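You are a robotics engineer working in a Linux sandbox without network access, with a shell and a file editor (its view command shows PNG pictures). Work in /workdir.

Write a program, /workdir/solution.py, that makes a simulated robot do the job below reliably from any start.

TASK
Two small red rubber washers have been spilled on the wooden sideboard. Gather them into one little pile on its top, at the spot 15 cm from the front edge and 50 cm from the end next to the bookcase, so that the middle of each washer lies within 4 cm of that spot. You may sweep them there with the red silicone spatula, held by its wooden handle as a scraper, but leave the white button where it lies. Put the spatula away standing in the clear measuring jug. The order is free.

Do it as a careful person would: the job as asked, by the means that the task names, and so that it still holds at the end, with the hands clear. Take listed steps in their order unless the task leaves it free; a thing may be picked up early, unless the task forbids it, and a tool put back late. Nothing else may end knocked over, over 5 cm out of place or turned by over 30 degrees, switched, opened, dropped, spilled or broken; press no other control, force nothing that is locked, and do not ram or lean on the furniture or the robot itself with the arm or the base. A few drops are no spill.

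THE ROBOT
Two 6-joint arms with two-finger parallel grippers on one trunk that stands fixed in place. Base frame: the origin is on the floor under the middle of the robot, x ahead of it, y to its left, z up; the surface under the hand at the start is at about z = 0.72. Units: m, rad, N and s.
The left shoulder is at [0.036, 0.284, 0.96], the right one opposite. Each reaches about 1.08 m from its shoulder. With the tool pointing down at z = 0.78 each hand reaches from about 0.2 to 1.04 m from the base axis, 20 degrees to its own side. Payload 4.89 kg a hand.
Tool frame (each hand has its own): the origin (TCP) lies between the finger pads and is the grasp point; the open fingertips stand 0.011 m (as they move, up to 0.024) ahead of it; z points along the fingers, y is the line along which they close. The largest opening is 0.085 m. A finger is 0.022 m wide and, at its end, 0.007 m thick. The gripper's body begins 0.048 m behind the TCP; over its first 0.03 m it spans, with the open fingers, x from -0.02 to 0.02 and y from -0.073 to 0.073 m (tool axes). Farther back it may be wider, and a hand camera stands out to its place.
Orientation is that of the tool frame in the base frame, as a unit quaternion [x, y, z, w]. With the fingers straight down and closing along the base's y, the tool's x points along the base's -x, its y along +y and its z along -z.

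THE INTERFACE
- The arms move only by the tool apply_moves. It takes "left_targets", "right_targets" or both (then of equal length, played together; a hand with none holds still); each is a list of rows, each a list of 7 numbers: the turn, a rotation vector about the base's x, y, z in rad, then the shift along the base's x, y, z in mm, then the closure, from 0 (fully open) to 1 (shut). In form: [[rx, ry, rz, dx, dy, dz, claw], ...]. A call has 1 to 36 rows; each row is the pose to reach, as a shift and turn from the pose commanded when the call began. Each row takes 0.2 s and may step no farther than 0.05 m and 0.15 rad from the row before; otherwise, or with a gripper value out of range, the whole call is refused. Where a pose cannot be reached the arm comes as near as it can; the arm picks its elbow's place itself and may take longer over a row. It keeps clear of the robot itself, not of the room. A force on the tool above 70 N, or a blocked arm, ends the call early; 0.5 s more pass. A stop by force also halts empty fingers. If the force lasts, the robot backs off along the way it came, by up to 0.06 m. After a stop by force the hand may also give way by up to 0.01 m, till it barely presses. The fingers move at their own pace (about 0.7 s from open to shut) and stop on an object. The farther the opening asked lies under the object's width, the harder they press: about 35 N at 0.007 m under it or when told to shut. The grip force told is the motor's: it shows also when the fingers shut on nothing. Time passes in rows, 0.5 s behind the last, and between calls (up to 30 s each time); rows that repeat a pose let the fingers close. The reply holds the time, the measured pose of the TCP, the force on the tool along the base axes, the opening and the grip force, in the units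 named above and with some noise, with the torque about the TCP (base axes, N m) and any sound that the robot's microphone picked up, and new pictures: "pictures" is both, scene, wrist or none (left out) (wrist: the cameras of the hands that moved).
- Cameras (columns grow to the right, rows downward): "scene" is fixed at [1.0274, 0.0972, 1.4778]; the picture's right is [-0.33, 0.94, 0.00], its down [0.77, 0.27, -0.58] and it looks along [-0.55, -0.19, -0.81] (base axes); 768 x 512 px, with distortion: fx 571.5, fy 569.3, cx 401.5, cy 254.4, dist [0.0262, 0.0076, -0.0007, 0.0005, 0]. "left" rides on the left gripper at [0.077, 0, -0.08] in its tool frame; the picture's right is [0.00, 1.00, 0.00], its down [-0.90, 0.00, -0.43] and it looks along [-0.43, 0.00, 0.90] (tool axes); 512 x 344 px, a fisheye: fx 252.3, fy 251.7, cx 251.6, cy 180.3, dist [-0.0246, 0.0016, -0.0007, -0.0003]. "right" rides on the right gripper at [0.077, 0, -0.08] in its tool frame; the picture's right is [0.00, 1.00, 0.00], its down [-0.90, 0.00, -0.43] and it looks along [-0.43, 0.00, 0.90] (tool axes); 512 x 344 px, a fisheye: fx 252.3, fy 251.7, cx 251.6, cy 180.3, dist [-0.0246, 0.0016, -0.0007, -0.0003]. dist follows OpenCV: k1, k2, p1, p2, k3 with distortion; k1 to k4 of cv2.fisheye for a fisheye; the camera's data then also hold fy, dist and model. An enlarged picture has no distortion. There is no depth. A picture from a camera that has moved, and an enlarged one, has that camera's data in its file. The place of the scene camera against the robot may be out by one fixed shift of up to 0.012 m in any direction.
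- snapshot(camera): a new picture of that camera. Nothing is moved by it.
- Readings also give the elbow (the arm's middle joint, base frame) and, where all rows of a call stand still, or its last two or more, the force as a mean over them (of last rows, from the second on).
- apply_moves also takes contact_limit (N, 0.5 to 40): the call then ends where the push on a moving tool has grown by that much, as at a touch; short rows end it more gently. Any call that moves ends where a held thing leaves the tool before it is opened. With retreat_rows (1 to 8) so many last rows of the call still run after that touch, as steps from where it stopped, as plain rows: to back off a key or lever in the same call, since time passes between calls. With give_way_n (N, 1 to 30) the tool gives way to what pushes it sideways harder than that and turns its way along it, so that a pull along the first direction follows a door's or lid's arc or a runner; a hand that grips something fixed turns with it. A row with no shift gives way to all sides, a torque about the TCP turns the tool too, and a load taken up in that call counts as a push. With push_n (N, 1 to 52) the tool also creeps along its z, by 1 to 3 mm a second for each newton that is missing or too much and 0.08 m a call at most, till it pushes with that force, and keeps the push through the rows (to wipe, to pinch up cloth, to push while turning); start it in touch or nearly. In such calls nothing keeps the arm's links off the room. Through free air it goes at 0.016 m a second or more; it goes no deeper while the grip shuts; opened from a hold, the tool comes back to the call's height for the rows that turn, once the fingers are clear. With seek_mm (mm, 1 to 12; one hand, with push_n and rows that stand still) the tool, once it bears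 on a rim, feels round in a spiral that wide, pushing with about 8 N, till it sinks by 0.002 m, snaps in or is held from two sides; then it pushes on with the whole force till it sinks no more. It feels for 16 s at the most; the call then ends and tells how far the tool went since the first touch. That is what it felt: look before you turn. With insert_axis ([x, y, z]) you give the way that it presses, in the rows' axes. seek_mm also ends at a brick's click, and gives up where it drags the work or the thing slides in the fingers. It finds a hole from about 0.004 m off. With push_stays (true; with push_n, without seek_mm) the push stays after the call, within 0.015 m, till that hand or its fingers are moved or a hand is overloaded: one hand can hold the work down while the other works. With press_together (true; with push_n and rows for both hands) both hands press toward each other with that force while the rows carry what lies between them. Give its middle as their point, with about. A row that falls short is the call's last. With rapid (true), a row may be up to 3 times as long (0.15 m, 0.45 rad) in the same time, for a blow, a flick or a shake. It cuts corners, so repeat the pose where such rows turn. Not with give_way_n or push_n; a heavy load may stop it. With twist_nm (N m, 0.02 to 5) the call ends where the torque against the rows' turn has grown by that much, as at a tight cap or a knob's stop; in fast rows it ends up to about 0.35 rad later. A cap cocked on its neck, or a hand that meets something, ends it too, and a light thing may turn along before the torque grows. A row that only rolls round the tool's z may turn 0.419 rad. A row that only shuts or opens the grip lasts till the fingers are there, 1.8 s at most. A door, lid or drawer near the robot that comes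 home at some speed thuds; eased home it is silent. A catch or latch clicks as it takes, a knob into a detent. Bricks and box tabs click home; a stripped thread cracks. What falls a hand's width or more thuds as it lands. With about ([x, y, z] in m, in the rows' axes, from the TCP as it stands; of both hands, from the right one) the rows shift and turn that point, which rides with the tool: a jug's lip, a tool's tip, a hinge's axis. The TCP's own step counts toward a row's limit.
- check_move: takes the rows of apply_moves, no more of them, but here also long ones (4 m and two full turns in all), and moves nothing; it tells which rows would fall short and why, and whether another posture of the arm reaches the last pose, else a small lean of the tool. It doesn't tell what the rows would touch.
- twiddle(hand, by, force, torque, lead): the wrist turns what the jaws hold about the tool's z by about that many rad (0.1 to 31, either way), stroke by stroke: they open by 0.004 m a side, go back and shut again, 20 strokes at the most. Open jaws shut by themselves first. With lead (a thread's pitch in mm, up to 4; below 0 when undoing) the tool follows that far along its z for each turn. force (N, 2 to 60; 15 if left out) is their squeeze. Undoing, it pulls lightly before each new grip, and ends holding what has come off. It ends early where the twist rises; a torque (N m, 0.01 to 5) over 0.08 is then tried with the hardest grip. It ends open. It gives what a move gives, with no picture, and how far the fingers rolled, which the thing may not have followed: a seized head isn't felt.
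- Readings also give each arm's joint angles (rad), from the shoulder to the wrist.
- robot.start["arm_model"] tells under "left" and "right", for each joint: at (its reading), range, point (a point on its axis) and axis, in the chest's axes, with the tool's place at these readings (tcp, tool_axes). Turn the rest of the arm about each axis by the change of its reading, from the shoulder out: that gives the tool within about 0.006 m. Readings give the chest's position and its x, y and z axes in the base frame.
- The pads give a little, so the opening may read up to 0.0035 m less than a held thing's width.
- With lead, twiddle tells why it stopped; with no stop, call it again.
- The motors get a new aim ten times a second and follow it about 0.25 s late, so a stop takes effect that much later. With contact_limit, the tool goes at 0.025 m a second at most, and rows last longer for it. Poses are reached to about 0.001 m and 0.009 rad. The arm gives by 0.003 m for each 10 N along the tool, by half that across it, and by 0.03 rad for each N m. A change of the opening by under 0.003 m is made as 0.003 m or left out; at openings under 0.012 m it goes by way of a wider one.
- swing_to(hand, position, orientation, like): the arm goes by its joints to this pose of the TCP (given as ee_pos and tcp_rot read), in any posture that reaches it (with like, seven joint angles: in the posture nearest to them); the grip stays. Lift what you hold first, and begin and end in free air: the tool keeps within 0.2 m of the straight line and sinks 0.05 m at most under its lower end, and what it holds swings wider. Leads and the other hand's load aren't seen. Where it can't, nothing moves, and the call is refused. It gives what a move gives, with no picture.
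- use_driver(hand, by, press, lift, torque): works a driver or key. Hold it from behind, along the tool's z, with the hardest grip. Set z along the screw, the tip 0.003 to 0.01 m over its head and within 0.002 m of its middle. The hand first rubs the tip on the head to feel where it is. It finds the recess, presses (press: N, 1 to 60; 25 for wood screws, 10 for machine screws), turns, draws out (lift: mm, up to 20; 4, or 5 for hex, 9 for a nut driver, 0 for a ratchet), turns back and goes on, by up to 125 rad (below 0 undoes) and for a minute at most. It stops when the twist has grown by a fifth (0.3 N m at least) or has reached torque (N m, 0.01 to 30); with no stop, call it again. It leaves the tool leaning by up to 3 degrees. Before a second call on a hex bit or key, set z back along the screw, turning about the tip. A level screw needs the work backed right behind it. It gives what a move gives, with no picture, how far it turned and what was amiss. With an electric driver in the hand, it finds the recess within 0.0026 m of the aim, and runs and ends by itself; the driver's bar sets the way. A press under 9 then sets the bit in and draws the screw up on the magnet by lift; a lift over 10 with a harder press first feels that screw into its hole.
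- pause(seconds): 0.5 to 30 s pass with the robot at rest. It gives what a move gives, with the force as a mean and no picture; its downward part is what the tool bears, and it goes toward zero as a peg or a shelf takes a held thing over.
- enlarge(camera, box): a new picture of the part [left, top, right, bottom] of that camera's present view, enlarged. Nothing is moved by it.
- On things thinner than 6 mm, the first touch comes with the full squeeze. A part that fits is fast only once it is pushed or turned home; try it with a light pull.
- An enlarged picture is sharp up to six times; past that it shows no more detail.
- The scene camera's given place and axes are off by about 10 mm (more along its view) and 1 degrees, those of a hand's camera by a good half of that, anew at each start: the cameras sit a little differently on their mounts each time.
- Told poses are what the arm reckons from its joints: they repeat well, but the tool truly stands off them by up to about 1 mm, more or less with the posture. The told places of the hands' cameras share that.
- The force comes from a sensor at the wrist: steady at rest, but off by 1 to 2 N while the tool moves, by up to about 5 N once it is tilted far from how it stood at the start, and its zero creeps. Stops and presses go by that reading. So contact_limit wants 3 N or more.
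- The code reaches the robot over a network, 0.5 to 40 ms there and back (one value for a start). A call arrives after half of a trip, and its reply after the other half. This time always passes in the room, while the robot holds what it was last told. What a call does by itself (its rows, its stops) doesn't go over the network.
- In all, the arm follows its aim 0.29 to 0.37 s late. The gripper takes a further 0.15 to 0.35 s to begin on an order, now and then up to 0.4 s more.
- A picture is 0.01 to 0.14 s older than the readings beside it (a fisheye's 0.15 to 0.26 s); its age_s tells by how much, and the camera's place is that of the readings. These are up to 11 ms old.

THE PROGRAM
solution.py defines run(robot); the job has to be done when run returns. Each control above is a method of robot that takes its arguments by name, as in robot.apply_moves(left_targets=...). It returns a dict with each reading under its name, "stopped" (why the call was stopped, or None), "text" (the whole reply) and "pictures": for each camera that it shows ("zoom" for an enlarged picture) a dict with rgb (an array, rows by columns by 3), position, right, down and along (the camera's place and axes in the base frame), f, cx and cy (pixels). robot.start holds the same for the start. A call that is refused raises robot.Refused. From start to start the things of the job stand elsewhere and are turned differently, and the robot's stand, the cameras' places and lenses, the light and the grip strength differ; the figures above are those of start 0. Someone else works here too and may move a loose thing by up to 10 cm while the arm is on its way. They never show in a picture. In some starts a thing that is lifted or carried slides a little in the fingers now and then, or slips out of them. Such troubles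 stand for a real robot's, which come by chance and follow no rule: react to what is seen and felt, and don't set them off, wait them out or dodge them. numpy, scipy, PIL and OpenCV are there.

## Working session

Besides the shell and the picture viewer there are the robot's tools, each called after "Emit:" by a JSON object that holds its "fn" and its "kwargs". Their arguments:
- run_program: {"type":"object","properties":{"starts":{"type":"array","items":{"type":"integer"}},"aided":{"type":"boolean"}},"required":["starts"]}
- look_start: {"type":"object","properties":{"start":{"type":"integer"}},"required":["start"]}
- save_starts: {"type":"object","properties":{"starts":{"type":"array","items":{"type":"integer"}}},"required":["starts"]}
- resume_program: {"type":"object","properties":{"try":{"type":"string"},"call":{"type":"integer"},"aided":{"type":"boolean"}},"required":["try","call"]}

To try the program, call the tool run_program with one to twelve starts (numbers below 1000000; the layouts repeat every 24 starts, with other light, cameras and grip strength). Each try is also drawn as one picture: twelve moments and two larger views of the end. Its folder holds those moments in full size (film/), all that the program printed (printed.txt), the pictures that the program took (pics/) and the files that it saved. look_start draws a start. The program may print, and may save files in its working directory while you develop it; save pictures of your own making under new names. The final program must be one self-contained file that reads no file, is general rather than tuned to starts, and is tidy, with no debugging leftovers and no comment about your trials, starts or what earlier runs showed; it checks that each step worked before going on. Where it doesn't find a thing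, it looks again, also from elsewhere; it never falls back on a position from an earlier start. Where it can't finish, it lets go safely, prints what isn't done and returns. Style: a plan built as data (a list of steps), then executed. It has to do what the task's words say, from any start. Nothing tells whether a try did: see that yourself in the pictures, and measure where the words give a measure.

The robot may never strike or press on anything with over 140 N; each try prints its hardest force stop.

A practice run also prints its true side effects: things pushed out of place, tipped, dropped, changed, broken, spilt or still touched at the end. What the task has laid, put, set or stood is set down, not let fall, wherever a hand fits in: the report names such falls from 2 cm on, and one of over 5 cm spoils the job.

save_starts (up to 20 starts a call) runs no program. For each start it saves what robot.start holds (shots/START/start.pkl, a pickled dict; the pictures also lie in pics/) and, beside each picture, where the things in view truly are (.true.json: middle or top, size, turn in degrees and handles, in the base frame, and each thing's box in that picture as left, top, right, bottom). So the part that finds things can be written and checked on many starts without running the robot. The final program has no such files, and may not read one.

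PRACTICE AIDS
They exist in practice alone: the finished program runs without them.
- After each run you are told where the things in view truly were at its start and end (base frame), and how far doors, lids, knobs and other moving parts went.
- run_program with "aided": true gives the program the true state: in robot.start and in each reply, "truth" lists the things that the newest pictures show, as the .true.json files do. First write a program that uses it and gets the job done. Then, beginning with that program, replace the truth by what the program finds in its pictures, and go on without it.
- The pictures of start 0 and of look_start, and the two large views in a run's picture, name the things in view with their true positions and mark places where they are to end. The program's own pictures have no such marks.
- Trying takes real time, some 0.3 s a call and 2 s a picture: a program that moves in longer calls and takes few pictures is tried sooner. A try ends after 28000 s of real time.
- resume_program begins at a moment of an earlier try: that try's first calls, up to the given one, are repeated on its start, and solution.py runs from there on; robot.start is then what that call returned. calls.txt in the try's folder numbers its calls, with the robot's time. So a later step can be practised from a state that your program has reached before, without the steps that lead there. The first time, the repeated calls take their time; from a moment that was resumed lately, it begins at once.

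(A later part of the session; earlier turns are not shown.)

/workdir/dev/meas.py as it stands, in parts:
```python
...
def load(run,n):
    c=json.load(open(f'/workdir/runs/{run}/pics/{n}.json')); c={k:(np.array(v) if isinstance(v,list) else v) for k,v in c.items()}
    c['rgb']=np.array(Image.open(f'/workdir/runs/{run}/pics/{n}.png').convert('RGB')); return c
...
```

```bash
cd /workdir; python3 - <<'E'
import pickle,glob,numpy as np,collections
G=collections.defaultdict(list); S=collections.defaultdict(list)
for f in glob.glob('runs/028_*/strokes.pkl'):
    for s in pickle.load(open(f,'rb')):
        k=(s['tilt'],s['clear'],s['speed']); S[k].append(s)
        for p in s['pushes']:
            if p['ok']: G[k].append(p)
print(sum(map(len,G.values())))
for k in sorted(G):
    g=np.array([p['gap'] for p in G[k]]); piv=np.abs([s['piv'] for s in S[k]])
    print(k,len(g),'gap med %.0f'%np.median(g),'kick>19 %.0f%% >25 %.0f%% >35 %d'%(100*np.mean(g>19),100*np.mean(g>25),np.sum(g>35)),'over %d'%np.sum(g<10),'stop %d'%sum(bool(p['stop']) for p in G[k]),'tilted %d'%sum((p['tl'] or 0)>3 for p in G[k]),'piv med %.1f max %.1f'%(np.median(piv),piv.max()))
E
python3 -c "import mujoco" 2>&1 | tail -1; which gcc g++ cc | head
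```

```text
930
(-3, 0.7, 12.5) 27 gap med 9 kick>19 0% >25 0% >35 0 over 15 stop 0 tilted 0 piv med 2.6 max 4.4
(-3, 0.7, 25) 46 gap med 9 kick>19 0% >25 0% >35 0 over 27 stop 0 tilted 0 piv med 2.4 max 3.9
(-3, 1.1, 12.5) 37 gap med 9 kick>19 0% >25 0% >35 0 over 24 stop 2 tilted 0 piv med 2.7 max 3.4
(-3, 1.1, 25) 44 gap med 9 kick>19 0% >25 0% >35 0 over 27 stop 1 tilted 0 piv med 2.4 max 3.5
(-3, 1.5, 12.5) 37 gap med 8 kick>19 0% >25 0% >35 0 over 24 stop 1 tilted 0 piv med 2.7 max 3.6
(-3, 1.5, 25) 39 gap med 9 kick>19 0% >25 0% >35 0 over 26 stop 0 tilted 0 piv med 2.7 max 4.2
(4, 0.7, 12.5) 66 gap med 14 kick>19 15% >25 6% >35 0 over 7 stop 0 tilted 0 piv med 1.3 max 2.5
(4, 0.7, 25) 51 gap med 15 kick>19 10% >25 0% >35 0 over 5 stop 1 tilted 0 piv med 1.4 max 3.1
(4, 1.1, 12.5) 78 gap med 12 kick>19 10% >25 4% >35 0 over 22 stop 0 tilted 0 piv med 2.2 max 3.7
(4, 1.1, 25) 39 gap med 11 kick>19 5% >25 0% >35 0 over 13 stop 0 tilted 0 piv med 2.8 max 4.5
(4, 1.5, 12.5) 49 gap med 12 kick>19 4% >25 0% >35 0 over 17 stop 0 tilted 0 piv med 2.3 max 2.6
(4, 1.5, 25) 50 gap med 12 kick>19 8% >25 0% >35 0 over 11 stop 0 tilted 0 piv med 2.1 max 3.0
(11, 0.7, 12.5) 56 gap med 16 kick>19 30% >25 7% >35 0 over 0 stop 0 tilted 0 piv med 0.1 max 0.3
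(11, 0.7, 25) 65 gap med 16 kick>19 15% >25 2% >35 0 over 1 stop 0 tilted 0 piv med 0.2 max 1.6
(11, 1.1, 12.5) 67 gap med 17 kick>19 31% >25 12% >35 0 over 1 stop 1 tilted 0 piv med 0.3 max 4.3
(11, 1.1, 25) 63 gap med 16 kick>19 24% >25 6% >35 0 over 3 stop 0 tilted 0 piv med 0.8 max 1.6
(11, 1.5, 12.5) 62 gap med 14 kick>19 21% >25 3% >35 1 over 6 stop 1 tilted 0 piv med 0.7 max 3.9
(11, 1.5, 25) 54 gap med 14 kick>19 26% >25 9% >35 0 over 5 stop 2 tilted 0 piv med 1.2 max 2.6which: no gcc in (/usr/local/sbin:/usr/local/bin:/usr/sbin:/usr/bin:/sbin:/bin)
which: no g++ in (/usr/local/sbin:/usr/local/bin:/usr/sbin:/usr/bin:/sbin:/bin)
which: no cc in (/usr/local/sbin:/usr/local/bin:/usr/sbin:/usr/bin:/sbin:/bin)
```

```bash
cd /workdir && wc -l src/*.py && cat src/p1_geometry.py src/p3_motion.py
```

```text
  290 src/p1_geometry.py
  494 src/p2_vision.py
  251 src/p3_motion.py
  181 src/p4_looking.py
  174 src/p5_spatula.py
  182 src/p6_sweep.py
  123 src/p7_plan.py
 1695 total
"""Sweep two washers into a pile on the sideboard and stand the spatula in the measuring jug.

The hand cameras survey the top and are calibrated on what lies there. The spatula is laid with
its handle over the front edge, taken by the left hand, and used in short guarded pushes with a
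look after each. Then it is leaned into the jug. Units are m, rad and N. Places on the sideboard
are (u, v, h): from the end by the bookcase, from the front edge, and above the top.
"""
import contextlib
import functools
import itertools
from collections import Counter, namedtuple

import cv2
import numpy as np
from scipy import ndimage
from scipy.optimize import least_squares
from scipy.sparse.csgraph import dijkstra
from scipy.spatial.distance import cdist
from scipy.spatial.transform import Rotation

UP = np.array([0.0, 0.0, 1.0])
HANDS = ('left', 'right')
CAMERAS = ('scene', *HANDS)

# The task and the room.
TOP_Z = 0.72
SPOT = (0.50, 0.15)
SPOT_RADIUS = 0.04
BOOKCASE_SIDE, BOOKCASE_FRONT = -0.07, 0.14
MOVED_AT_MOST = 0.13

# Shapes of the things. The spatula's frame has its origin at the middle of the blade's tip,
# x out of the blade's face and z from the handle toward the tip.
WASHER_RADIUS, WASHER_HEIGHT = 0.012, 0.004
SPATULA_LENGTH, SPATULA_THICKNESS = 0.266, 0.013
BLADE_LENGTH, BLADE_MIDDLE, BLADE_HALF_WIDTH, HANDLE_HALF_WIDTH = 0.104, 0.049, 0.027, 0.0085
JUG_HEIGHT, JUG_RIM_RADIUS, JUG_FOOT_RADIUS, JUG_FLOOR, JUG_WATER = 0.145, 0.0585, 0.045, 0.004, 0.054
METRONOME_HEIGHT, METRONOME_HALF_FOOT, METRONOME_HALF_TOP = 0.21, 0.0565, 0.018

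# The middle of the finger pads in the tool frame, with the fingers nearly shut.
PAD_MIDDLE = np.array([0.0, 0.0, 0.005])
FULL_OPENING, HANDLE_OPENING = 0.085, 0.046


class Setback(Exception):
    """A step did not work; the plan is taken up again from what is seen."""


# ---------------------------------------------------------------------------- geometry

def unit(vector):
    vector = np.asarray(vector, float)
    return vector / np.linalg.norm(vector, axis=-1, keepdims=True)


def heading(angle):
    """The level unit vector(s) at this angle from the base's x."""
    angle = np.asarray(angle, float)
    return np.stack([np.cos(angle), np.sin(angle), np.zeros_like(angle)], -1)


def azimuth(vector):
    return np.arctan2(vector[..., 1], vector[..., 0])


def level(vector):
    return np.asarray(vector, float) * [1, 1, 0]


def gap(a, b):
    """Distance between places as seen from above."""
    return np.linalg.norm(level(np.subtract(a, b)), axis=-1)


def pose_of(origin, x, z):
    """4x4 pose(s) with this origin and z, whose x is as near to the given one as it can be."""
    origin, x, z = np.broadcast_arrays(origin, x, unit(z))
    y = unit(np.cross(z, x))
    pose = np.zeros(z.shape[:-1] + (4, 4))
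    pose[..., :3, :] = np.stack([np.cross(y, z), y, z, origin], -1)
    pose[..., 3, 3] = 1
    return pose


def shifted(pose, shift):
    return pose_of(pose[..., :3, 3] + shift, pose[..., :3, 0], pose[..., :3, 2])


def carry(pose, points):
    """Points given in the pose's frame, in the frame that the pose is given in."""
    return points @ np.swapaxes(pose[..., :3, :3], -1, -2) + pose[..., None, :3, 3]


def turned(pose, angle):
    """The pose(s) turned about the vertical through their origin."""
    turn = pose_of(np.zeros(3), heading(angle), UP)[..., :3, :3] @ pose[..., :3, :3]
    return pose_of(pose[..., :3, 3], turn[..., 0], turn[..., 2])


def turn_between(a, b):
    trace = np.sum(a[..., :3, :3] * b[..., :3, :3], axis=(-1, -2))
    return np.arccos(np.clip((trace - 1) / 2, -1, 1))


def effort(a, b):
    """How far apart two poses are, with a radian counted as 0.12 m."""
    return np.linalg.norm(a[..., :3, 3] - b[..., :3, 3], axis=-1) + 0.12 * turn_between(a, b)


def grid(*axes):
    """All combinations of the axes' values, one flat array for each axis."""
    return [values.ravel() for values in np.meshgrid(*axes, indexing='ij')]


def box_distance(points, low, high):
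    """Distance from an axis-parallel box; below zero inside it."""
    out = np.maximum(np.subtract(low, points), np.subtract(points, high))
    return np.linalg.norm(np.maximum(out, 0), axis=-1) + np.minimum(out.max(-1), 0)


def column_distance(points, foot, radii, heights):
    """Distance from an upright round body with these radii at these two heights above its foot."""
    height = points[..., 2] - foot[2]
    aside = gap(points, foot) - np.interp(height, heights, radii)
    beyond = np.maximum(heights[0] - height, height - heights[1])
    return np.hypot(np.maximum(aside, 0), np.maximum(beyond, 0)) + np.minimum(np.maximum(aside, beyond), 0)


def cheapest_path(costs, is_free, likeness, patience=150):
    """The nodes after the first on a cheap way to the last one that has only free legs, or None.

    Legs are checked only when they are needed, and a blocked one makes those like it dearer.
    """
    is_free, costs = functools.cache(is_free), costs.copy()
    for _ in range(patience):
        totals, before = dijkstra(costs, indices=0, return_predecessors=True)
        if np.isinf(totals[-1]):
            break
        path = [len(costs) - 1]
        while path[0] != 0:
            path.insert(0, before[path[0]])
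        blocked = next((leg for leg in zip(path, path[1:]) if not is_free(*leg)), None)
        if blocked is None:
            return path[1:]
        costs += 0.2 * np.outer(*likeness[list(blocked)])
        costs[blocked] = np.inf
    return None


class Sideboard:
    """The top's frame: its front corner by the bookcase, and its depth."""

    def __init__(self, corner, backward, depth):
        self.corner, self.depth = np.asarray(corner, float), depth
        self.axes = np.array([np.cross(UP, backward), backward, UP])
        self.along, self.backward = self.axes[:2]

    def at(self, u, v, h=0.0):
        return self.corner + np.stack(np.broadcast_arrays(u, v, h), -1) @ self.axes

    def local(self, points):
        return (np.asarray(points) - self.corner) @ self.axes.T

    def inset(self, points):
        """How far inside the top's edges the points lie."""
        u, v, _ = np.moveaxis(self.local(points), -1, 0)
        return np.minimum(u, np.minimum(v, self.depth - v))


# ---------------------------------------------------------------------------- the robot's body

def fingertip(opening):
    """How far ahead of the TCP the fingertips stand at this opening."""
    return 0.0245 - 0.0135 * min(abs(opening) / FULL_OPENING, 1) ** 2.7


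def gripper_balls(opening):
    """Balls (x, y, z, radius) in the tool frame that fill the gripper, its camera and the wrist."""
    half = opening / 2
    finger = [(half + 0.004, fingertip(opening) - 0.012, 0.012), (half + 0.005, -0.006, 0.012),
              (half + 0.014, -0.026, 0.017), (0.6 * half + 0.034, -0.046, 0.018),
              (0.25 * half + 0.040, -0.068, 0.020)]
    balls = [(0, side * y, z, radius) for y, z, radius in finger for side in (-1, 1)]
    balls += [(0, 0, -0.075, 0.032), (0, 0, -0.110, 0.040), (0, 0, -0.155, 0.042),
              (0, 0, -0.200, 0.044), (0, 0, -0.245, 0.050), (0, 0, -0.270, 0.046),
              (0.052, 0, -0.110, 0.016), (0.084, 0, -0.094, 0.026)]
    return np.array(balls)


def spatula_balls():
    """Balls (x, y, z, radius) in the spatula's frame that fill it."""
    blade = [(0, y, -s, 0.007) for s in (0.009, 0.032, 0.055, 0.078) for y in (-0.021, 0, 0.021)]
    handle = [(0, 0, -s, 0.009) for s in np.linspace(0.1, SPATULA_LENGTH - 0.009, 9)]
    return np.array(blade + handle)


def placed(pose, balls):
    """Balls given in the pose's frame, in the frame that the pose is given in."""
    centres = carry(pose, balls[:, :3])
    return np.concatenate([centres, np.broadcast_to(balls[:, 3:], centres.shape[:-1] + (1,))], -1)


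class Arm:
    """One arm's geometry, in the posture with the elbow up and the wrist behind the tool."""

    UPPER, FORE, OFFSET, WRIST, HAND = 0.425, 0.392, 0.134, 0.100, 0.242
    REACH, ROLL = (0.16, 0.808), 2.99
    BEAM = ((-0.10, -0.56, 0.745), (0.165, 0.56, 0.80))

    def __init__(self, name, start):
        self.base = np.add(start['chest position'], start['arm_model'][name]['point'][0])
        self.offset = -self.OFFSET if name == 'left' else self.OFFSET

    def _axes(self, position, z):
        """The wrist's crossing point, the shoulder's axis and the middle wrist joint's axis."""
        cross = position - self.HAND * z
        radius = np.maximum(gap(cross, self.base), self.OFFSET)
        outward = heading(azimuth(cross - self.base) - np.arcsin(self.offset / radius))
        shoulder_axis = np.cross(UP, outward)
        return cross, shoulder_axis, unit(np.cross(z, shoulder_axis))

    def roll(self, pose):
        """The last joint's angle: zero with the camera toward the wrist."""
        z, x = pose[..., :3, 2], -pose[..., :3, 0]
        axis = self._axes(pose[..., :3, 3], z)[2]
        return np.arctan2(np.sum(np.cross(axis, x) * z, -1), np.sum(axis * x, -1))

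    def _chain(self, pose):
        cross, shoulder_axis, axis = self._axes(pose[..., :3, 3], pose[..., :3, 2])
        middle = cross - self.WRIST * axis
        return middle, middle - self.offset * shoulder_axis, shoulder_axis

    def reaches(self, pose):
        _, wrist, shoulder_axis = self._chain(pose)
        span = np.linalg.norm(wrist - self.base, axis=-1)
        ahead = np.sum(np.cross(wrist - self.base, shoulder_axis) * UP, -1)
        sideways = np.abs(np.sum(pose[..., :3, 2] * shoulder_axis, -1))
        return ((span > self.REACH[0]) & (span < self.REACH[1]) & (ahead > 0.1)
                & (np.abs(self.roll(pose)) < self.ROLL) & (sideways < 0.9))

    def balls(self, pose, opening):
        """Balls that fill the gripper and, after those, the arm from the wrist to the shoulder."""
        middle, wrist, shoulder_axis = self._chain(pose)
        span = np.linalg.norm(wrist - self.base, axis=-1, keepdims=True)
        toward = (wrist - self.base) / span
        along = np.minimum((self.UPPER ** 2 - self.FORE ** 2 + span ** 2) / (2 * span), self.UPPER)
        rise = np.sqrt(np.maximum(self.UPPER ** 2 - along ** 2, 0))
        elbow = self.base + along * toward + rise * np.cross(toward, shoulder_axis)
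        aside = self.offset * shoulder_axis
        links = [(middle, 0.062), ((middle + wrist) / 2, 0.045), (wrist, 0.060)]
        links += [(wrist + part * (elbow - wrist), 0.05) for part in np.linspace(0.17, 0.83, 5)]
        links += [(elbow, 0.075)]
        links += [(elbow + aside + part * (self.base - elbow), 0.07) for part in np.linspace(0, 1, 6)]
        arm = np.stack([np.concatenate([centre, np.full_like(span, radius)], -1)
                        for centre, radius in links], -2)
        return np.concatenate([placed(pose, gripper_balls(opening)), arm], -2)

    def turning(self, start, end):
        """The turn between poses, or that of the last joint where it has to go the long way round."""
        return np.maximum(turn_between(start, end), np.abs(self.roll(end) - self.roll(start)) - 0.5)

    def toil(self, start, end):
        """The length of the way between poses, with its turning counted by the time that it takes."""
        return np.linalg.norm(end[..., :3, 3] - start[..., :3, 3], axis=-1) + 0.3 * self.turning(start, end)

    def between(self, start, end, parts, pivot):
        """Poses on a way that keeps the last joint in range. The pivot, a pose in the tool frame, goes straight."""
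        def blend(first, last):
            return first + np.multiply.outer(parts, last - first)

        ends = np.stack(np.broadcast_arrays(start, end))
        x, _, z, position = np.moveaxis(blend(*(ends @ pivot))[..., :3, :], -1, 0)
        roll = blend(*np.unwrap([self.roll(ends), self.roll(ends @ pivot)], axis=0)[1])[..., None]
        axis = self._axes(position, unit(z))[2]
        rolled = -axis * np.cos(roll) - np.cross(unit(z), axis) * np.sin(roll)
        wide = self.turning(start, end) > 0.33
        return pose_of(position, np.where(wide[..., None], rolled, x), z) @ np.linalg.inv(pivot)

    def way(self, start, end, pivot, shift, turn):
        """That way after its start, in equal steps of at most this shift and turn."""
        poses = self.between(start, end, np.linspace(0, 1, 13), pivot)
        shifts = np.linalg.norm(np.diff(poses[:, :3, 3], axis=0), axis=1)
        count = np.ceil(max(12 * shifts.max() / shift, 12 * turn_between(poses[1:], poses[:-1]).max() / turn, 1))
        return self.between(start, end, np.arange(1, count + 1) / count, pivot)

    def parked(self):
        """High up in front of the shoulder, where the camera overlooks the room."""
        return pose_of(self.base + [0.35, self.offset, 0.42], [-1, 0, 0], -UP)


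# ---------------------------------------------------------------------------- moving among the things

class Room:
    """What is known of the sideboard and of the things on it. The washers are named 0 and 1."""

    MARGINS = {'sideboard': 0.0, 'spatula': 0.002, 'button': 0.005, 0: 0.002, 1: 0.002}

    def __init__(self):
        self.board = self.button = self.metronome = self.jug = self.jug_handle = self.spatula = None
        self.washers = {}
        self.missing = {0, 1, 'spatula', 'jug'}
        self.surveyed = self.stowed = False

    @property
    def spot(self):
        return self.board.at(*SPOT)

    def distances(self, points):
        """For each obstacle by name, how far the points are from it."""
        local, depth = self.board.local(points), self.board.depth
        found = {'trunk': box_distance(points, *Arm.BEAM), 'wall': depth + 0.005 - local[..., 1]}
        if not self.surveyed:
            found['unseen'] = box_distance(local, (-2, 0, -1), (2, depth, 0.24))
            return found
        found['sideboard'] = np.minimum(box_distance(local, (0, 0, -1), (2, depth, 0)),
                                        box_distance(local, (0, -0.04, -1), (2, 0, -0.07)))
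        found['bookcase'] = box_distance(local, (-2, BOOKCASE_FRONT, -1), (BOOKCASE_SIDE, 2, 2))
        for name, place in [*self.washers.items(), ('button', self.button)]:
            if place is not None:
                found[name] = column_distance(points, place, (WASHER_RADIUS,) * 2, (-1, WASHER_HEIGHT / 2))
        if self.metronome is not None:
            found['metronome'] = self._from_metronome(local - self.board.local(self.metronome))
        if self.jug is not None:
            found['jug'] = self._from_jug(points)
        if self.stowed:
            found['spatula'] = column_distance(points, self.jug, (0.05, 0.11), (JUG_HEIGHT, SPATULA_LENGTH))
        elif self.spatula is not None:
            inside = (points - self.spatula[:3, 3]) @ self.spatula[:3, :3]
            half = SPATULA_THICKNESS / 2
            found['spatula'] = np.minimum(*(
                box_distance(inside, (-half, -width, -length), (half, width, 0)) for width, length in
                ((BLADE_HALF_WIDTH, BLADE_LENGTH), (HANDLE_HALF_WIDTH, SPATULA_LENGTH))))
        return found

    @staticmethod
    def _from_metronome(local):
        """The tapered case, with the rod and its catch in front and the key at the side."""
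        half = np.interp(local[..., 2], (0, METRONOME_HEIGHT), (METRONOME_HALF_FOOT, METRONOME_HALF_TOP))
        high = np.stack([half, half, np.full_like(half, METRONOME_HEIGHT)], -1)
        return np.min([box_distance(local, -high, high),
                       box_distance(local, (-0.015, -0.068, 0.05), (0.015, 0, 0.20)),
                       box_distance(local, (-0.020, -0.087, 0.05), (0.020, 0, 0.075)),
                       box_distance(local, (-0.085, -0.015, 0.015), (0, 0.015, 0.045))], 0)

    def _from_jug(self, points):
        """The body with its spout and handle; a handle that wasn't made out may be on any side."""
        body = column_distance(points, self.jug, (JUG_FOOT_RADIUS, JUG_RIM_RADIUS + 0.002), (0, JUG_HEIGHT))
        if self.jug_handle is None:
            return np.minimum(body, column_distance(points, self.jug, (0.107, 0.107), (0.035, JUG_HEIGHT)))
        inside = (points - self.jug) @ pose_of(self.jug, heading(self.jug_handle), UP)[:3, :3]
        return np.min([body, box_distance(inside, (0, -0.014, 0.035), (0.107, 0.014, 0.135)),
                       box_distance(inside, (-0.072, -0.014, 0.12), (0, 0.014, JUG_HEIGHT))], 0)

    def clearances(self, balls, ignore=()):
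        """The room that sets of balls leave beyond each obstacle's margin, along a new last axis."""
        return np.stack([(distance - balls[..., 3]).min(-1) - self.MARGINS.get(name, 0.012)
                         for name, distance in self.distances(balls[..., :3]).items()
                         if name not in ignore], -1)

    def exposure(self, spatulas):
        """From 0 to about 1, how badly the spatula would land if it fell from these poses.

        It topples over a flat side, and needs a stretch of bare top there.
        """
        tip, axis = spatulas[..., :3, 3], spatulas[..., :3, 2]
        height = np.maximum(np.minimum(tip, tip - SPATULA_LENGTH * axis)[..., 2] - TOP_Z, 0)
        sides = heading(np.add.outer((-np.pi / 2, np.pi / 2), azimuth(spatulas[..., :3, 1])))
        stretch = 0.11 + 0.11 * np.abs(axis[..., 2]) + 0.3 * height
        u, v, _ = np.moveaxis(self.board.local(tip + stretch[..., None] * sides), -1, 0)
        off_the_top, on_the_wall = 0.25 - np.minimum(u, v) / 0.04, (v + 0.06 - self.board.depth) / 0.04
        harm = np.maximum(np.clip(off_the_top, 0, 1), 0.5 * np.clip(on_the_wall, 0, 1))
        for place, radius, weight in ((self.metronome, 0.12, 1.0), (self.jug, 0.085, 0.4)):
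            if place is not None:
                nearest = np.clip(np.sum((place - tip) * sides, -1, keepdims=True), 0.05, SPATULA_LENGTH)
                harm = np.maximum(harm, weight * np.clip((radius - gap(tip + nearest * sides, place)) / 0.03, 0, 1))
        chance = np.clip(0.5 - 5 * np.sum(sides * axis, -1), 0, 1)
        return np.sum(chance * harm, 0) + height


class Hand:
    """One arm with its gripper. While it holds the spatula, hold is the spatula's pose in the tool frame."""

    def __init__(self, name, job):
        self.name, self.job, self.arm = name, job, Arm(name, job.readings)
        self.opening, self.hold = FULL_OPENING, None
        picture = job.readings['pictures'][name]
        self.camera = np.linalg.inv(self.pose) @ pose_of(picture['position'], picture['right'], picture['along'])

    def reading(self, name):
        return np.array(self.job.readings[f'{self.name}_{name}'])

    @property
    def pose(self):
        axes = Rotation.from_quat(self.reading('tcp_rot')).as_matrix()
        return pose_of(self.reading('ee_pos'), axes[:, 0], axes[:, 2])

    @property
    def tip(self):
        """Where the held spatula's tip is."""
        return (self.pose @ self.hold)[:3, 3]

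    @property
    def pivot(self):
        """What goes straight in a move, in the tool frame: the scraper's tip, or else the TCP."""
        return self.hold if self.holds_as_scraper() else np.eye(4)

    @property
    def other(self):
        return next(hand for hand in self.job.hands if hand is not self)

    def balls(self, poses, **state):
        """Balls that fill the arm and its load at these poses; the state may give another opening or hold."""
        hold = state.get('hold', self.hold)
        balls = self.arm.balls(poses, state.get('opening', self.reading('grip_width')))
        return balls if hold is None else np.concatenate([balls, placed(poses @ hold, spatula_balls())], -2)

    def clearances(self, poses, ignore=(), **state):
        """The room left to each obstacle and to the other, parked arm, along a new last axis."""
        balls, other = self.balls(poses, **state), self.other.arm.balls(self.other.arm.parked(), FULL_OPENING)
        apart = (cdist(balls[..., :3].reshape(-1, 3), other[:, :3]) - other[:, 3]).min(1)
        apart = (apart.reshape(balls.shape[:-1]) - balls[..., 3]).min(-1, keepdims=True)
        return np.concatenate([self.job.room.clearances(balls, ignore), apart - 0.03], -1)

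    def room_left(self, poses, ignore=(), **state):
        """The least clearance at each pose; minus infinity where the pose is out of reach."""
        left = np.where(self.arm.reaches(poses), 0.0, -np.inf)
        within = np.isfinite(left)
        if within.any():
            left[within] = self.clearances(poses[within], ignore, **state).min(-1)
        return left

    def exposure(self, poses):
        return np.zeros(poses.shape[:-2]) if self.hold is None else self.job.room.exposure(poses @ self.hold)

    def leg_costs(self, poses, **state):
        """For the leg between any two of these poses: how long it takes, and more where a load is exposed."""
        hold, toil = state.get('hold', self.hold), 0.05 + self.arm.toil(poses[:, None], poses)
        if hold is None:
            return toil
        first, last = np.triu_indices(len(poses), 1)
        on_the_way = self.arm.between(poses[first], poses[last], (0.1, 0.3, 0.5, 0.7, 0.9), self.pivot)
        exposure = np.zeros_like(toil)
        exposure[first, last] = self.job.room.exposure(on_the_way @ hold).mean(0)
        return toil * (1 + 25 * (exposure + exposure.T))

    def route(self, start, end, ignore=(), **state):
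        """Waypoints of a short way with room to spare, or None. A load is kept low and away from the edges."""
        board = self.job.room.board

        def round_about(pose):
            inward, (along, backward, _) = unit(level(self.arm.base - pose[:3, 3])), board.axes
            shifts = [up * (UP + share * inward) for up in (0.03, 0.08, 0.16, 0.26) for share in (0, 0.6)]
            shifts += [up * UP + 0.06 * side for up in (0, 0.16) for side in (along, -along, backward, -backward)]
            if self.holds_as_scraper():
                v = board.local((pose @ self.hold)[:3, 3])[1]
                shifts += [(lane - v) * backward + side * along for lane in (0.15, 0.26) for side in (-0.08, 0, 0.08)]
            return shifted(pose, np.array([*shifts, 0.12 * inward, -0.08 * pose[:3, 2]]))

        def is_free(nodes, least, first, last):
            poses = self.arm.way(nodes[first], nodes[last], self.pivot, 0.012, 0.05)
            return (np.all(self.arm.reaches(poses) | (effort(poses, start) < 0.015))
                    and np.all(self.clearances(poses, ignore, **state) >= least))

        _, y, z, origin = (start @ self.pivot)[:3].T
        steep = pose_of(origin, np.cross(UP, y), 0.2 * level(z) - UP) @ np.linalg.inv(self.pivot)
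        stops = [steep, *self.arm.between(start, end, (0, 0.5, 1), self.pivot)]
        stops = np.concatenate([[steep], *map(round_about, stops)])
        at_ends = self.clearances(np.stack([start, end]), ignore, **state).min(0) - 0.003
        for spare in (0.014, 0.004):
            least = np.minimum(at_ends, spare)
            free = self.arm.reaches(stops) & np.all(self.clearances(stops, ignore, **state) >= least, -1)
            nodes = np.concatenate([[start], stops[free], [end]])
            path = cheapest_path(self.leg_costs(nodes, **state), functools.partial(is_free, nodes, least),
                                 np.exp(-effort(nodes[:, None], nodes) / 0.08))
            if path is not None:
                return nodes[path]
        return None

    def move(self, waypoints, step=0.04, limit=None):
        """Go straight from waypoint to waypoint; with a force limit, tell whether a touch ended it."""
        waypoints, rows = np.reshape(waypoints, (-1, 4, 4)), []
        for start, end, shift in zip([self.pose, *waypoints], waypoints, np.broadcast_to(step, len(waypoints))):
            rows += [*self.arm.way(start, end, self.pivot, shift, 0.13), end]
        rows = np.array(rows + rows[-1:])
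        while len(rows):
            count = np.argmax(np.append(turn_between(rows[:36], self.pose) > 2.8, True))
            part, rows = rows[:count], rows[count:]
            turns = Rotation.from_matrix(part[:, :3, :3] @ self.pose[:3, :3].T).as_rotvec()
            shifts = 1000 * (part[:, :3, 3] - self.pose[:3, 3])
            stopped = self._play(np.hstack([turns, shifts]), **({'contact_limit': limit} if limit else {}))
            if self.hold is not None and not self.pinches():
                self.hold = None
                self.job.room.missing.add('spatula')
                raise Setback('the spatula slipped out of the fingers')
            if stopped and limit:
                return True
            if stopped or effort(self.pose, part[-1]) > 0.012:
                raise Setback(f'the {self.name} arm did not get through: {stopped}')
        return False

    def travel(self, poses):
        """Travel to this pose, or to the first of these poses that a way leads to."""
        self.other.park()
        self._find_way(poses)

    def _find_way(self, poses):
        for pose in np.reshape(poses, (-1, 4, 4))[:8]:
            if effort(self.pose, pose) < 0.002:
                return
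            waypoints = self.route(self.pose, pose)
            if waypoints is not None:
                self.move(waypoints)
                return
        raise Setback(f'there is no free way for the {self.name} arm')

    def park(self):
        if not self.is_parked():
            self._find_way(self.arm.parked())

    def is_parked(self):
        return effort(self.pose, self.arm.parked()) < 0.01

    def open_to(self, opening):
        if opening != self.opening:
            self.opening = opening
            self._play(np.zeros((2, 6)))

    def pinches(self):
        """Whether the fingers stand as far apart as the handle is wide."""
        return abs(self.reading('grip_width') - 2 * HANDLE_HALF_WIDTH) < 0.007

    def holds_as_scraper(self):
        """Whether it has the handle near its end and nearly in line, with enough of it between the pads."""
        return (self.hold is not None and self.hold[2, 2] > np.cos(np.radians(37)) and self.hold[0, 0] > 0
                and 0.195 < held_length(self.hold) < SPATULA_LENGTH - 0.014)

    def _play(self, rows, **options):
        rows = np.column_stack([rows, np.full(len(rows), 1 - self.opening / FULL_OPENING)]).tolist()
        return self.job.call('apply_moves', **{f'{self.name}_targets': rows}, **options)['stopped']
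```

```bash
cd /workdir && cat src/p5_spatula.py
```

```text
# ---------------------------------------------------------------------------- handling the spatula

# To sweep, the left hand pinches the handle near its end, nearly in line with it. The fingers get
# round the handle like that where it stands out over the front edge.
SCRAPER_ANGLE, SCRAPER_LENGTHS, OVERHANG = np.radians(27), (0.222, 0.229, 0.236), 0.042
HOVER = 0.035

Grip = namedtuple('Grip', 'hand hold twist cost', defaults=(np.eye(4), 0))
Grip.__doc__ = """A way to take the spatula. Where the fingers come down askew, they turn it by twist."""


def scraper_grips(job):
    return [Grip(job.left, hold_of(SCRAPER_ANGLE, length)) for length in SCRAPER_LENGTHS]


def carrying_grips(job):
    """Ways to pinch the handle where it lies on the top, with the fingertips just clear of that."""
    angles = np.radians([30, 45, 60, 75, 90, 105, 120, 135, -60, -75, -90, -105, -120, -135, -150])
    grips = []
    for hand, angle, length in itertools.product(job.hands, angles, (0.122, 0.145, 0.17, 0.2, 0.23)):
        hold = hold_of(angle, length)
        face = np.sign(angle) * hold[:3, 0]
        upright, leaning = abs(np.sin(angle)), abs(np.cos(angle))
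        reach = (fingertip(2 * HANDLE_HALF_WIDTH) - PAD_MIDDLE[2]) * upright + 0.011 * leaning
        rise = reach + 0.001 - SPATULA_THICKNESS / 2
        cost = 3 * length + 0.5 * leaning ** 2 + (0.3 if hand is job.right else 0)
        grips.append(Grip(hand, pose_of(hold[:3, 3] - rise * face, face, hold[:3, 2]), cost=cost))
    return grips


def grip_room(grip, spatulas):
    """The room left for taking or laying the spatula at these poses with this grip."""
    tools = np.reshape(spatulas, (-1, 4, 4)) @ np.linalg.inv(grip.hold)
    left = grip.hand.room_left(tools, ('spatula',), opening=HANDLE_OPENING, hold=None)
    return np.where(grip.hand.arm.reaches(shifted(tools, HOVER * UP)), left, -np.inf)


def lies_clear(room, spatulas):
    """For each of these poses, whether the spatula lies clear of everything else there."""
    return room.clearances(placed(spatulas, spatula_balls()), ('spatula', 'sideboard')).min(-1) > 0.012


def fitted(room, grip):
    """The grip with the least twist at which it can take the spatula where that lies, or None."""
    angles = np.radians([0, 11, -11, 22, -22])
    axes = np.column_stack([0 * angles, np.sin(angles), np.cos(angles)])
    twists = pose_of((grip.hold[:3, 3] @ grip.hold[:3, 2]) * (axes - [0, 0, 1]), [1, 0, 0], axes)
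    spatulas = room.spatula @ twists
    fits = (grip_room(grip, spatulas) > 0.002) & (lies_clear(room, spatulas) | (angles == 0))
    best = np.argmax(fits)
    return grip._replace(twist=twists[best], cost=grip.cost + 3 * abs(angles[best])) if fits[best] else None


def places_at_edge(job):
    """Poses with the handle out over the front edge, where the left hand can take it for sweeping."""
    board, grip = job.room.board, scraper_grips(job)[0]
    u, slant = grid(np.arange(0.2, 1.0, 0.025), np.radians(np.arange(-45, 46, 9)))
    angle = azimuth(board.backward) + slant
    places = lying(board.at(u, -OVERHANG) + (SCRAPER_LENGTHS[0] - BLADE_MIDDLE) * heading(angle), angle)
    places = places[lies_clear(job.room, places)]
    left = np.min([grip_room(grip, turned(places, slack)) for slack in (-0.04, 0, 0.04)], 0)
    roll = job.left.arm.roll(places @ np.linalg.inv(grip.hold))
    return places[(left > 0.004) & (np.abs(roll) < Arm.ROLL - 0.1)]


def places_on_top(room):
    """Poses with all of the spatula on the top."""
    u, v, angle = grid(np.arange(0.3, 0.95, 0.06), (0.05, 0.11, 0.17, 0.23), np.radians(np.arange(0, 360, 20)))
    places = lying(room.board.at(u, v), angle)
    ends = carry(places, np.array([[0, 0, 0], [0, 0, -SPATULA_LENGTH]]))
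    return places[(room.board.inset(ends).min(-1) > 0.02) & lies_clear(room, places)]


def plan_carry(job):
    """A grip and a place to carry the spatula to: the front edge, or a stop on the way there."""
    room, grips, edge = job.room, carrying_grips(job), places_at_edge(job)
    now = [grip for grip in (fitted(room, grip) for grip in grips) if grip is not None]

    def costs(some_grips, places):
        return np.array([np.where(grip_room(grip, places) > 0, grip.cost, np.inf)
                         for grip in some_grips]).reshape(len(some_grips), len(places))

    def best_carry(places, onward):
        """Tries the likeliest pairs of grip and place, and prefers one with a low way between."""
        bounds = costs(now, places) + onward + effort(places, room.spatula)
        order, best, plan = bounds.copy(), np.inf, None
        for _ in range(min(np.isfinite(bounds).sum(), 14)):
            row, column = np.unravel_index(np.argmin(order), order.shape)
            grip, place = now[row], places[column]
            ends = shifted(np.stack([room.spatula @ grip.twist, place]) @ np.linalg.inv(grip.hold), HOVER * UP)
            if bounds[row, column] < best:
                way = grip.hand.route(*ends, ('spatula',), hold=grip.hold, opening=2 * HANDLE_HALF_WIDTH)
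                cost = np.inf if way is None else bounds[row, column] + 3 * (way[:, 2, 3].max() - ends[1, 2, 3])
                best, plan = min((best, plan), (cost, (grip, place)), key=lambda item: item[0])
            order[row] += 0.1
            order[:, column] += 0.02
            order[row, column] = np.inf
        return plan

    slant = np.arccos(np.clip(edge[:, :3, 2] @ room.board.backward, -1, 1))
    plan = best_carry(edge, 0.4 * slant)
    if plan is None:
        stops = places_on_top(room)
        stops = stops[effort(stops, room.spatula) > 0.08]
        onward = [grip for grip, row in zip(grips, costs(grips, edge)) if np.isfinite(row).any()]
        plan = best_carry(stops, costs(onward, stops).min(0, initial=np.inf))
    if plan is None:
        raise Setback('no way was found to bring the spatula to the front edge')
    return plan


def pick_up(job, grip):
    """Take the spatula with this grip; tells False where a look from close by shows it elsewhere."""
    room, hand, expected = job.room, grip.hand, job.room.spatula
    to_tool = grip.twist @ np.linalg.inv(grip.hold)
    hand.open_to(HANDLE_OPENING + 0.025 * abs(grip.twist[1, 2]))
    heights = shifted(expected @ to_tool, np.array([0.1, 0.07, HOVER])[:, None] * UP)
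    hand.travel(heights[hand.room_left(heights) > 0])
    job.expect('spatula', job.look(hand), 'the spatula')
    if effort(room.spatula, expected) > 0.02 or grip_room(grip, room.spatula @ grip.twist)[0] < -0.004:
        return False
    tool = room.spatula @ to_tool
    hand.move(shifted(tool, 0.03 * UP))
    if hand.move(tool, 0.004, limit=5) and effort(hand.pose, tool) > 0.003:
        raise Setback('the fingers met something on the way to the spatula')
    hand.open_to(0)
    if not hand.pinches():
        raise Setback('the fingers missed the spatula')
    hand.hold, room.spatula = grip.hold, None
    hand.move(shifted(hand.pose, HOVER * UP), 0.015)
    return True


def lay_down(job, hand, places):
    """Lay the spatula at the first of these places that the hand gets to, and look at it."""
    hand.travel(shifted(np.reshape(places, (-1, 4, 4)) @ np.linalg.inv(hand.hold), HOVER * UP))
    above = hand.pose
    hand.move(shifted(above, np.array([0.01 - HOVER, -HOVER])[:, None] * UP), (0.005, 0.0025), limit=6)
    spatula, hand.hold = hand.pose @ hand.hold, None
    job.room.spatula = lying(spatula[:3, 3] - BLADE_MIDDLE * spatula[:3, 2], azimuth(spatula[:3, 2]))
    hand.open_to(HANDLE_OPENING)
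    hand.move(shifted(above, 0.01 * UP), 0.015)
    ends = carry(job.room.spatula, np.array([[0, 0, 0], [0, 0, -0.15]]))
    job.expect('spatula', job.look_at(hand, ends), 'the spatula')


def holder(job):
    return next((hand for hand in job.hands if hand.hold is not None), None)


def put_down(job):
    """Lay the spatula at the front edge or, failing that, handle last wherever the top is bare."""
    hand, choices = holder(job), []
    for places, slope in ((places_at_edge(job), 0), (places_on_top(job.room), 0.07)):
        places = pose_of(places[:, :3, 3], UP, places[:, :3, 2] - slope * UP)
        places = places[grip_room(Grip(hand, hand.hold), places) > 0]
        choices.extend(places[np.argsort(hand.arm.toil(hand.pose, places @ np.linalg.inv(hand.hold)))[:4]])
    lay_down(job, hand, choices)


def take_spatula(job):
    """Take the spatula for sweeping or, where it doesn't lie right for that, lay it better."""
    if holder(job):
        put_down(job)
        return
    for grip in scraper_grips(job):
        if grip_room(grip, job.room.spatula)[0] > 0.002:
            pick_up(job, grip)
            return
    grip, place = plan_carry(job)
    if pick_up(job, grip):
        lay_down(job, grip.hand, place)
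```

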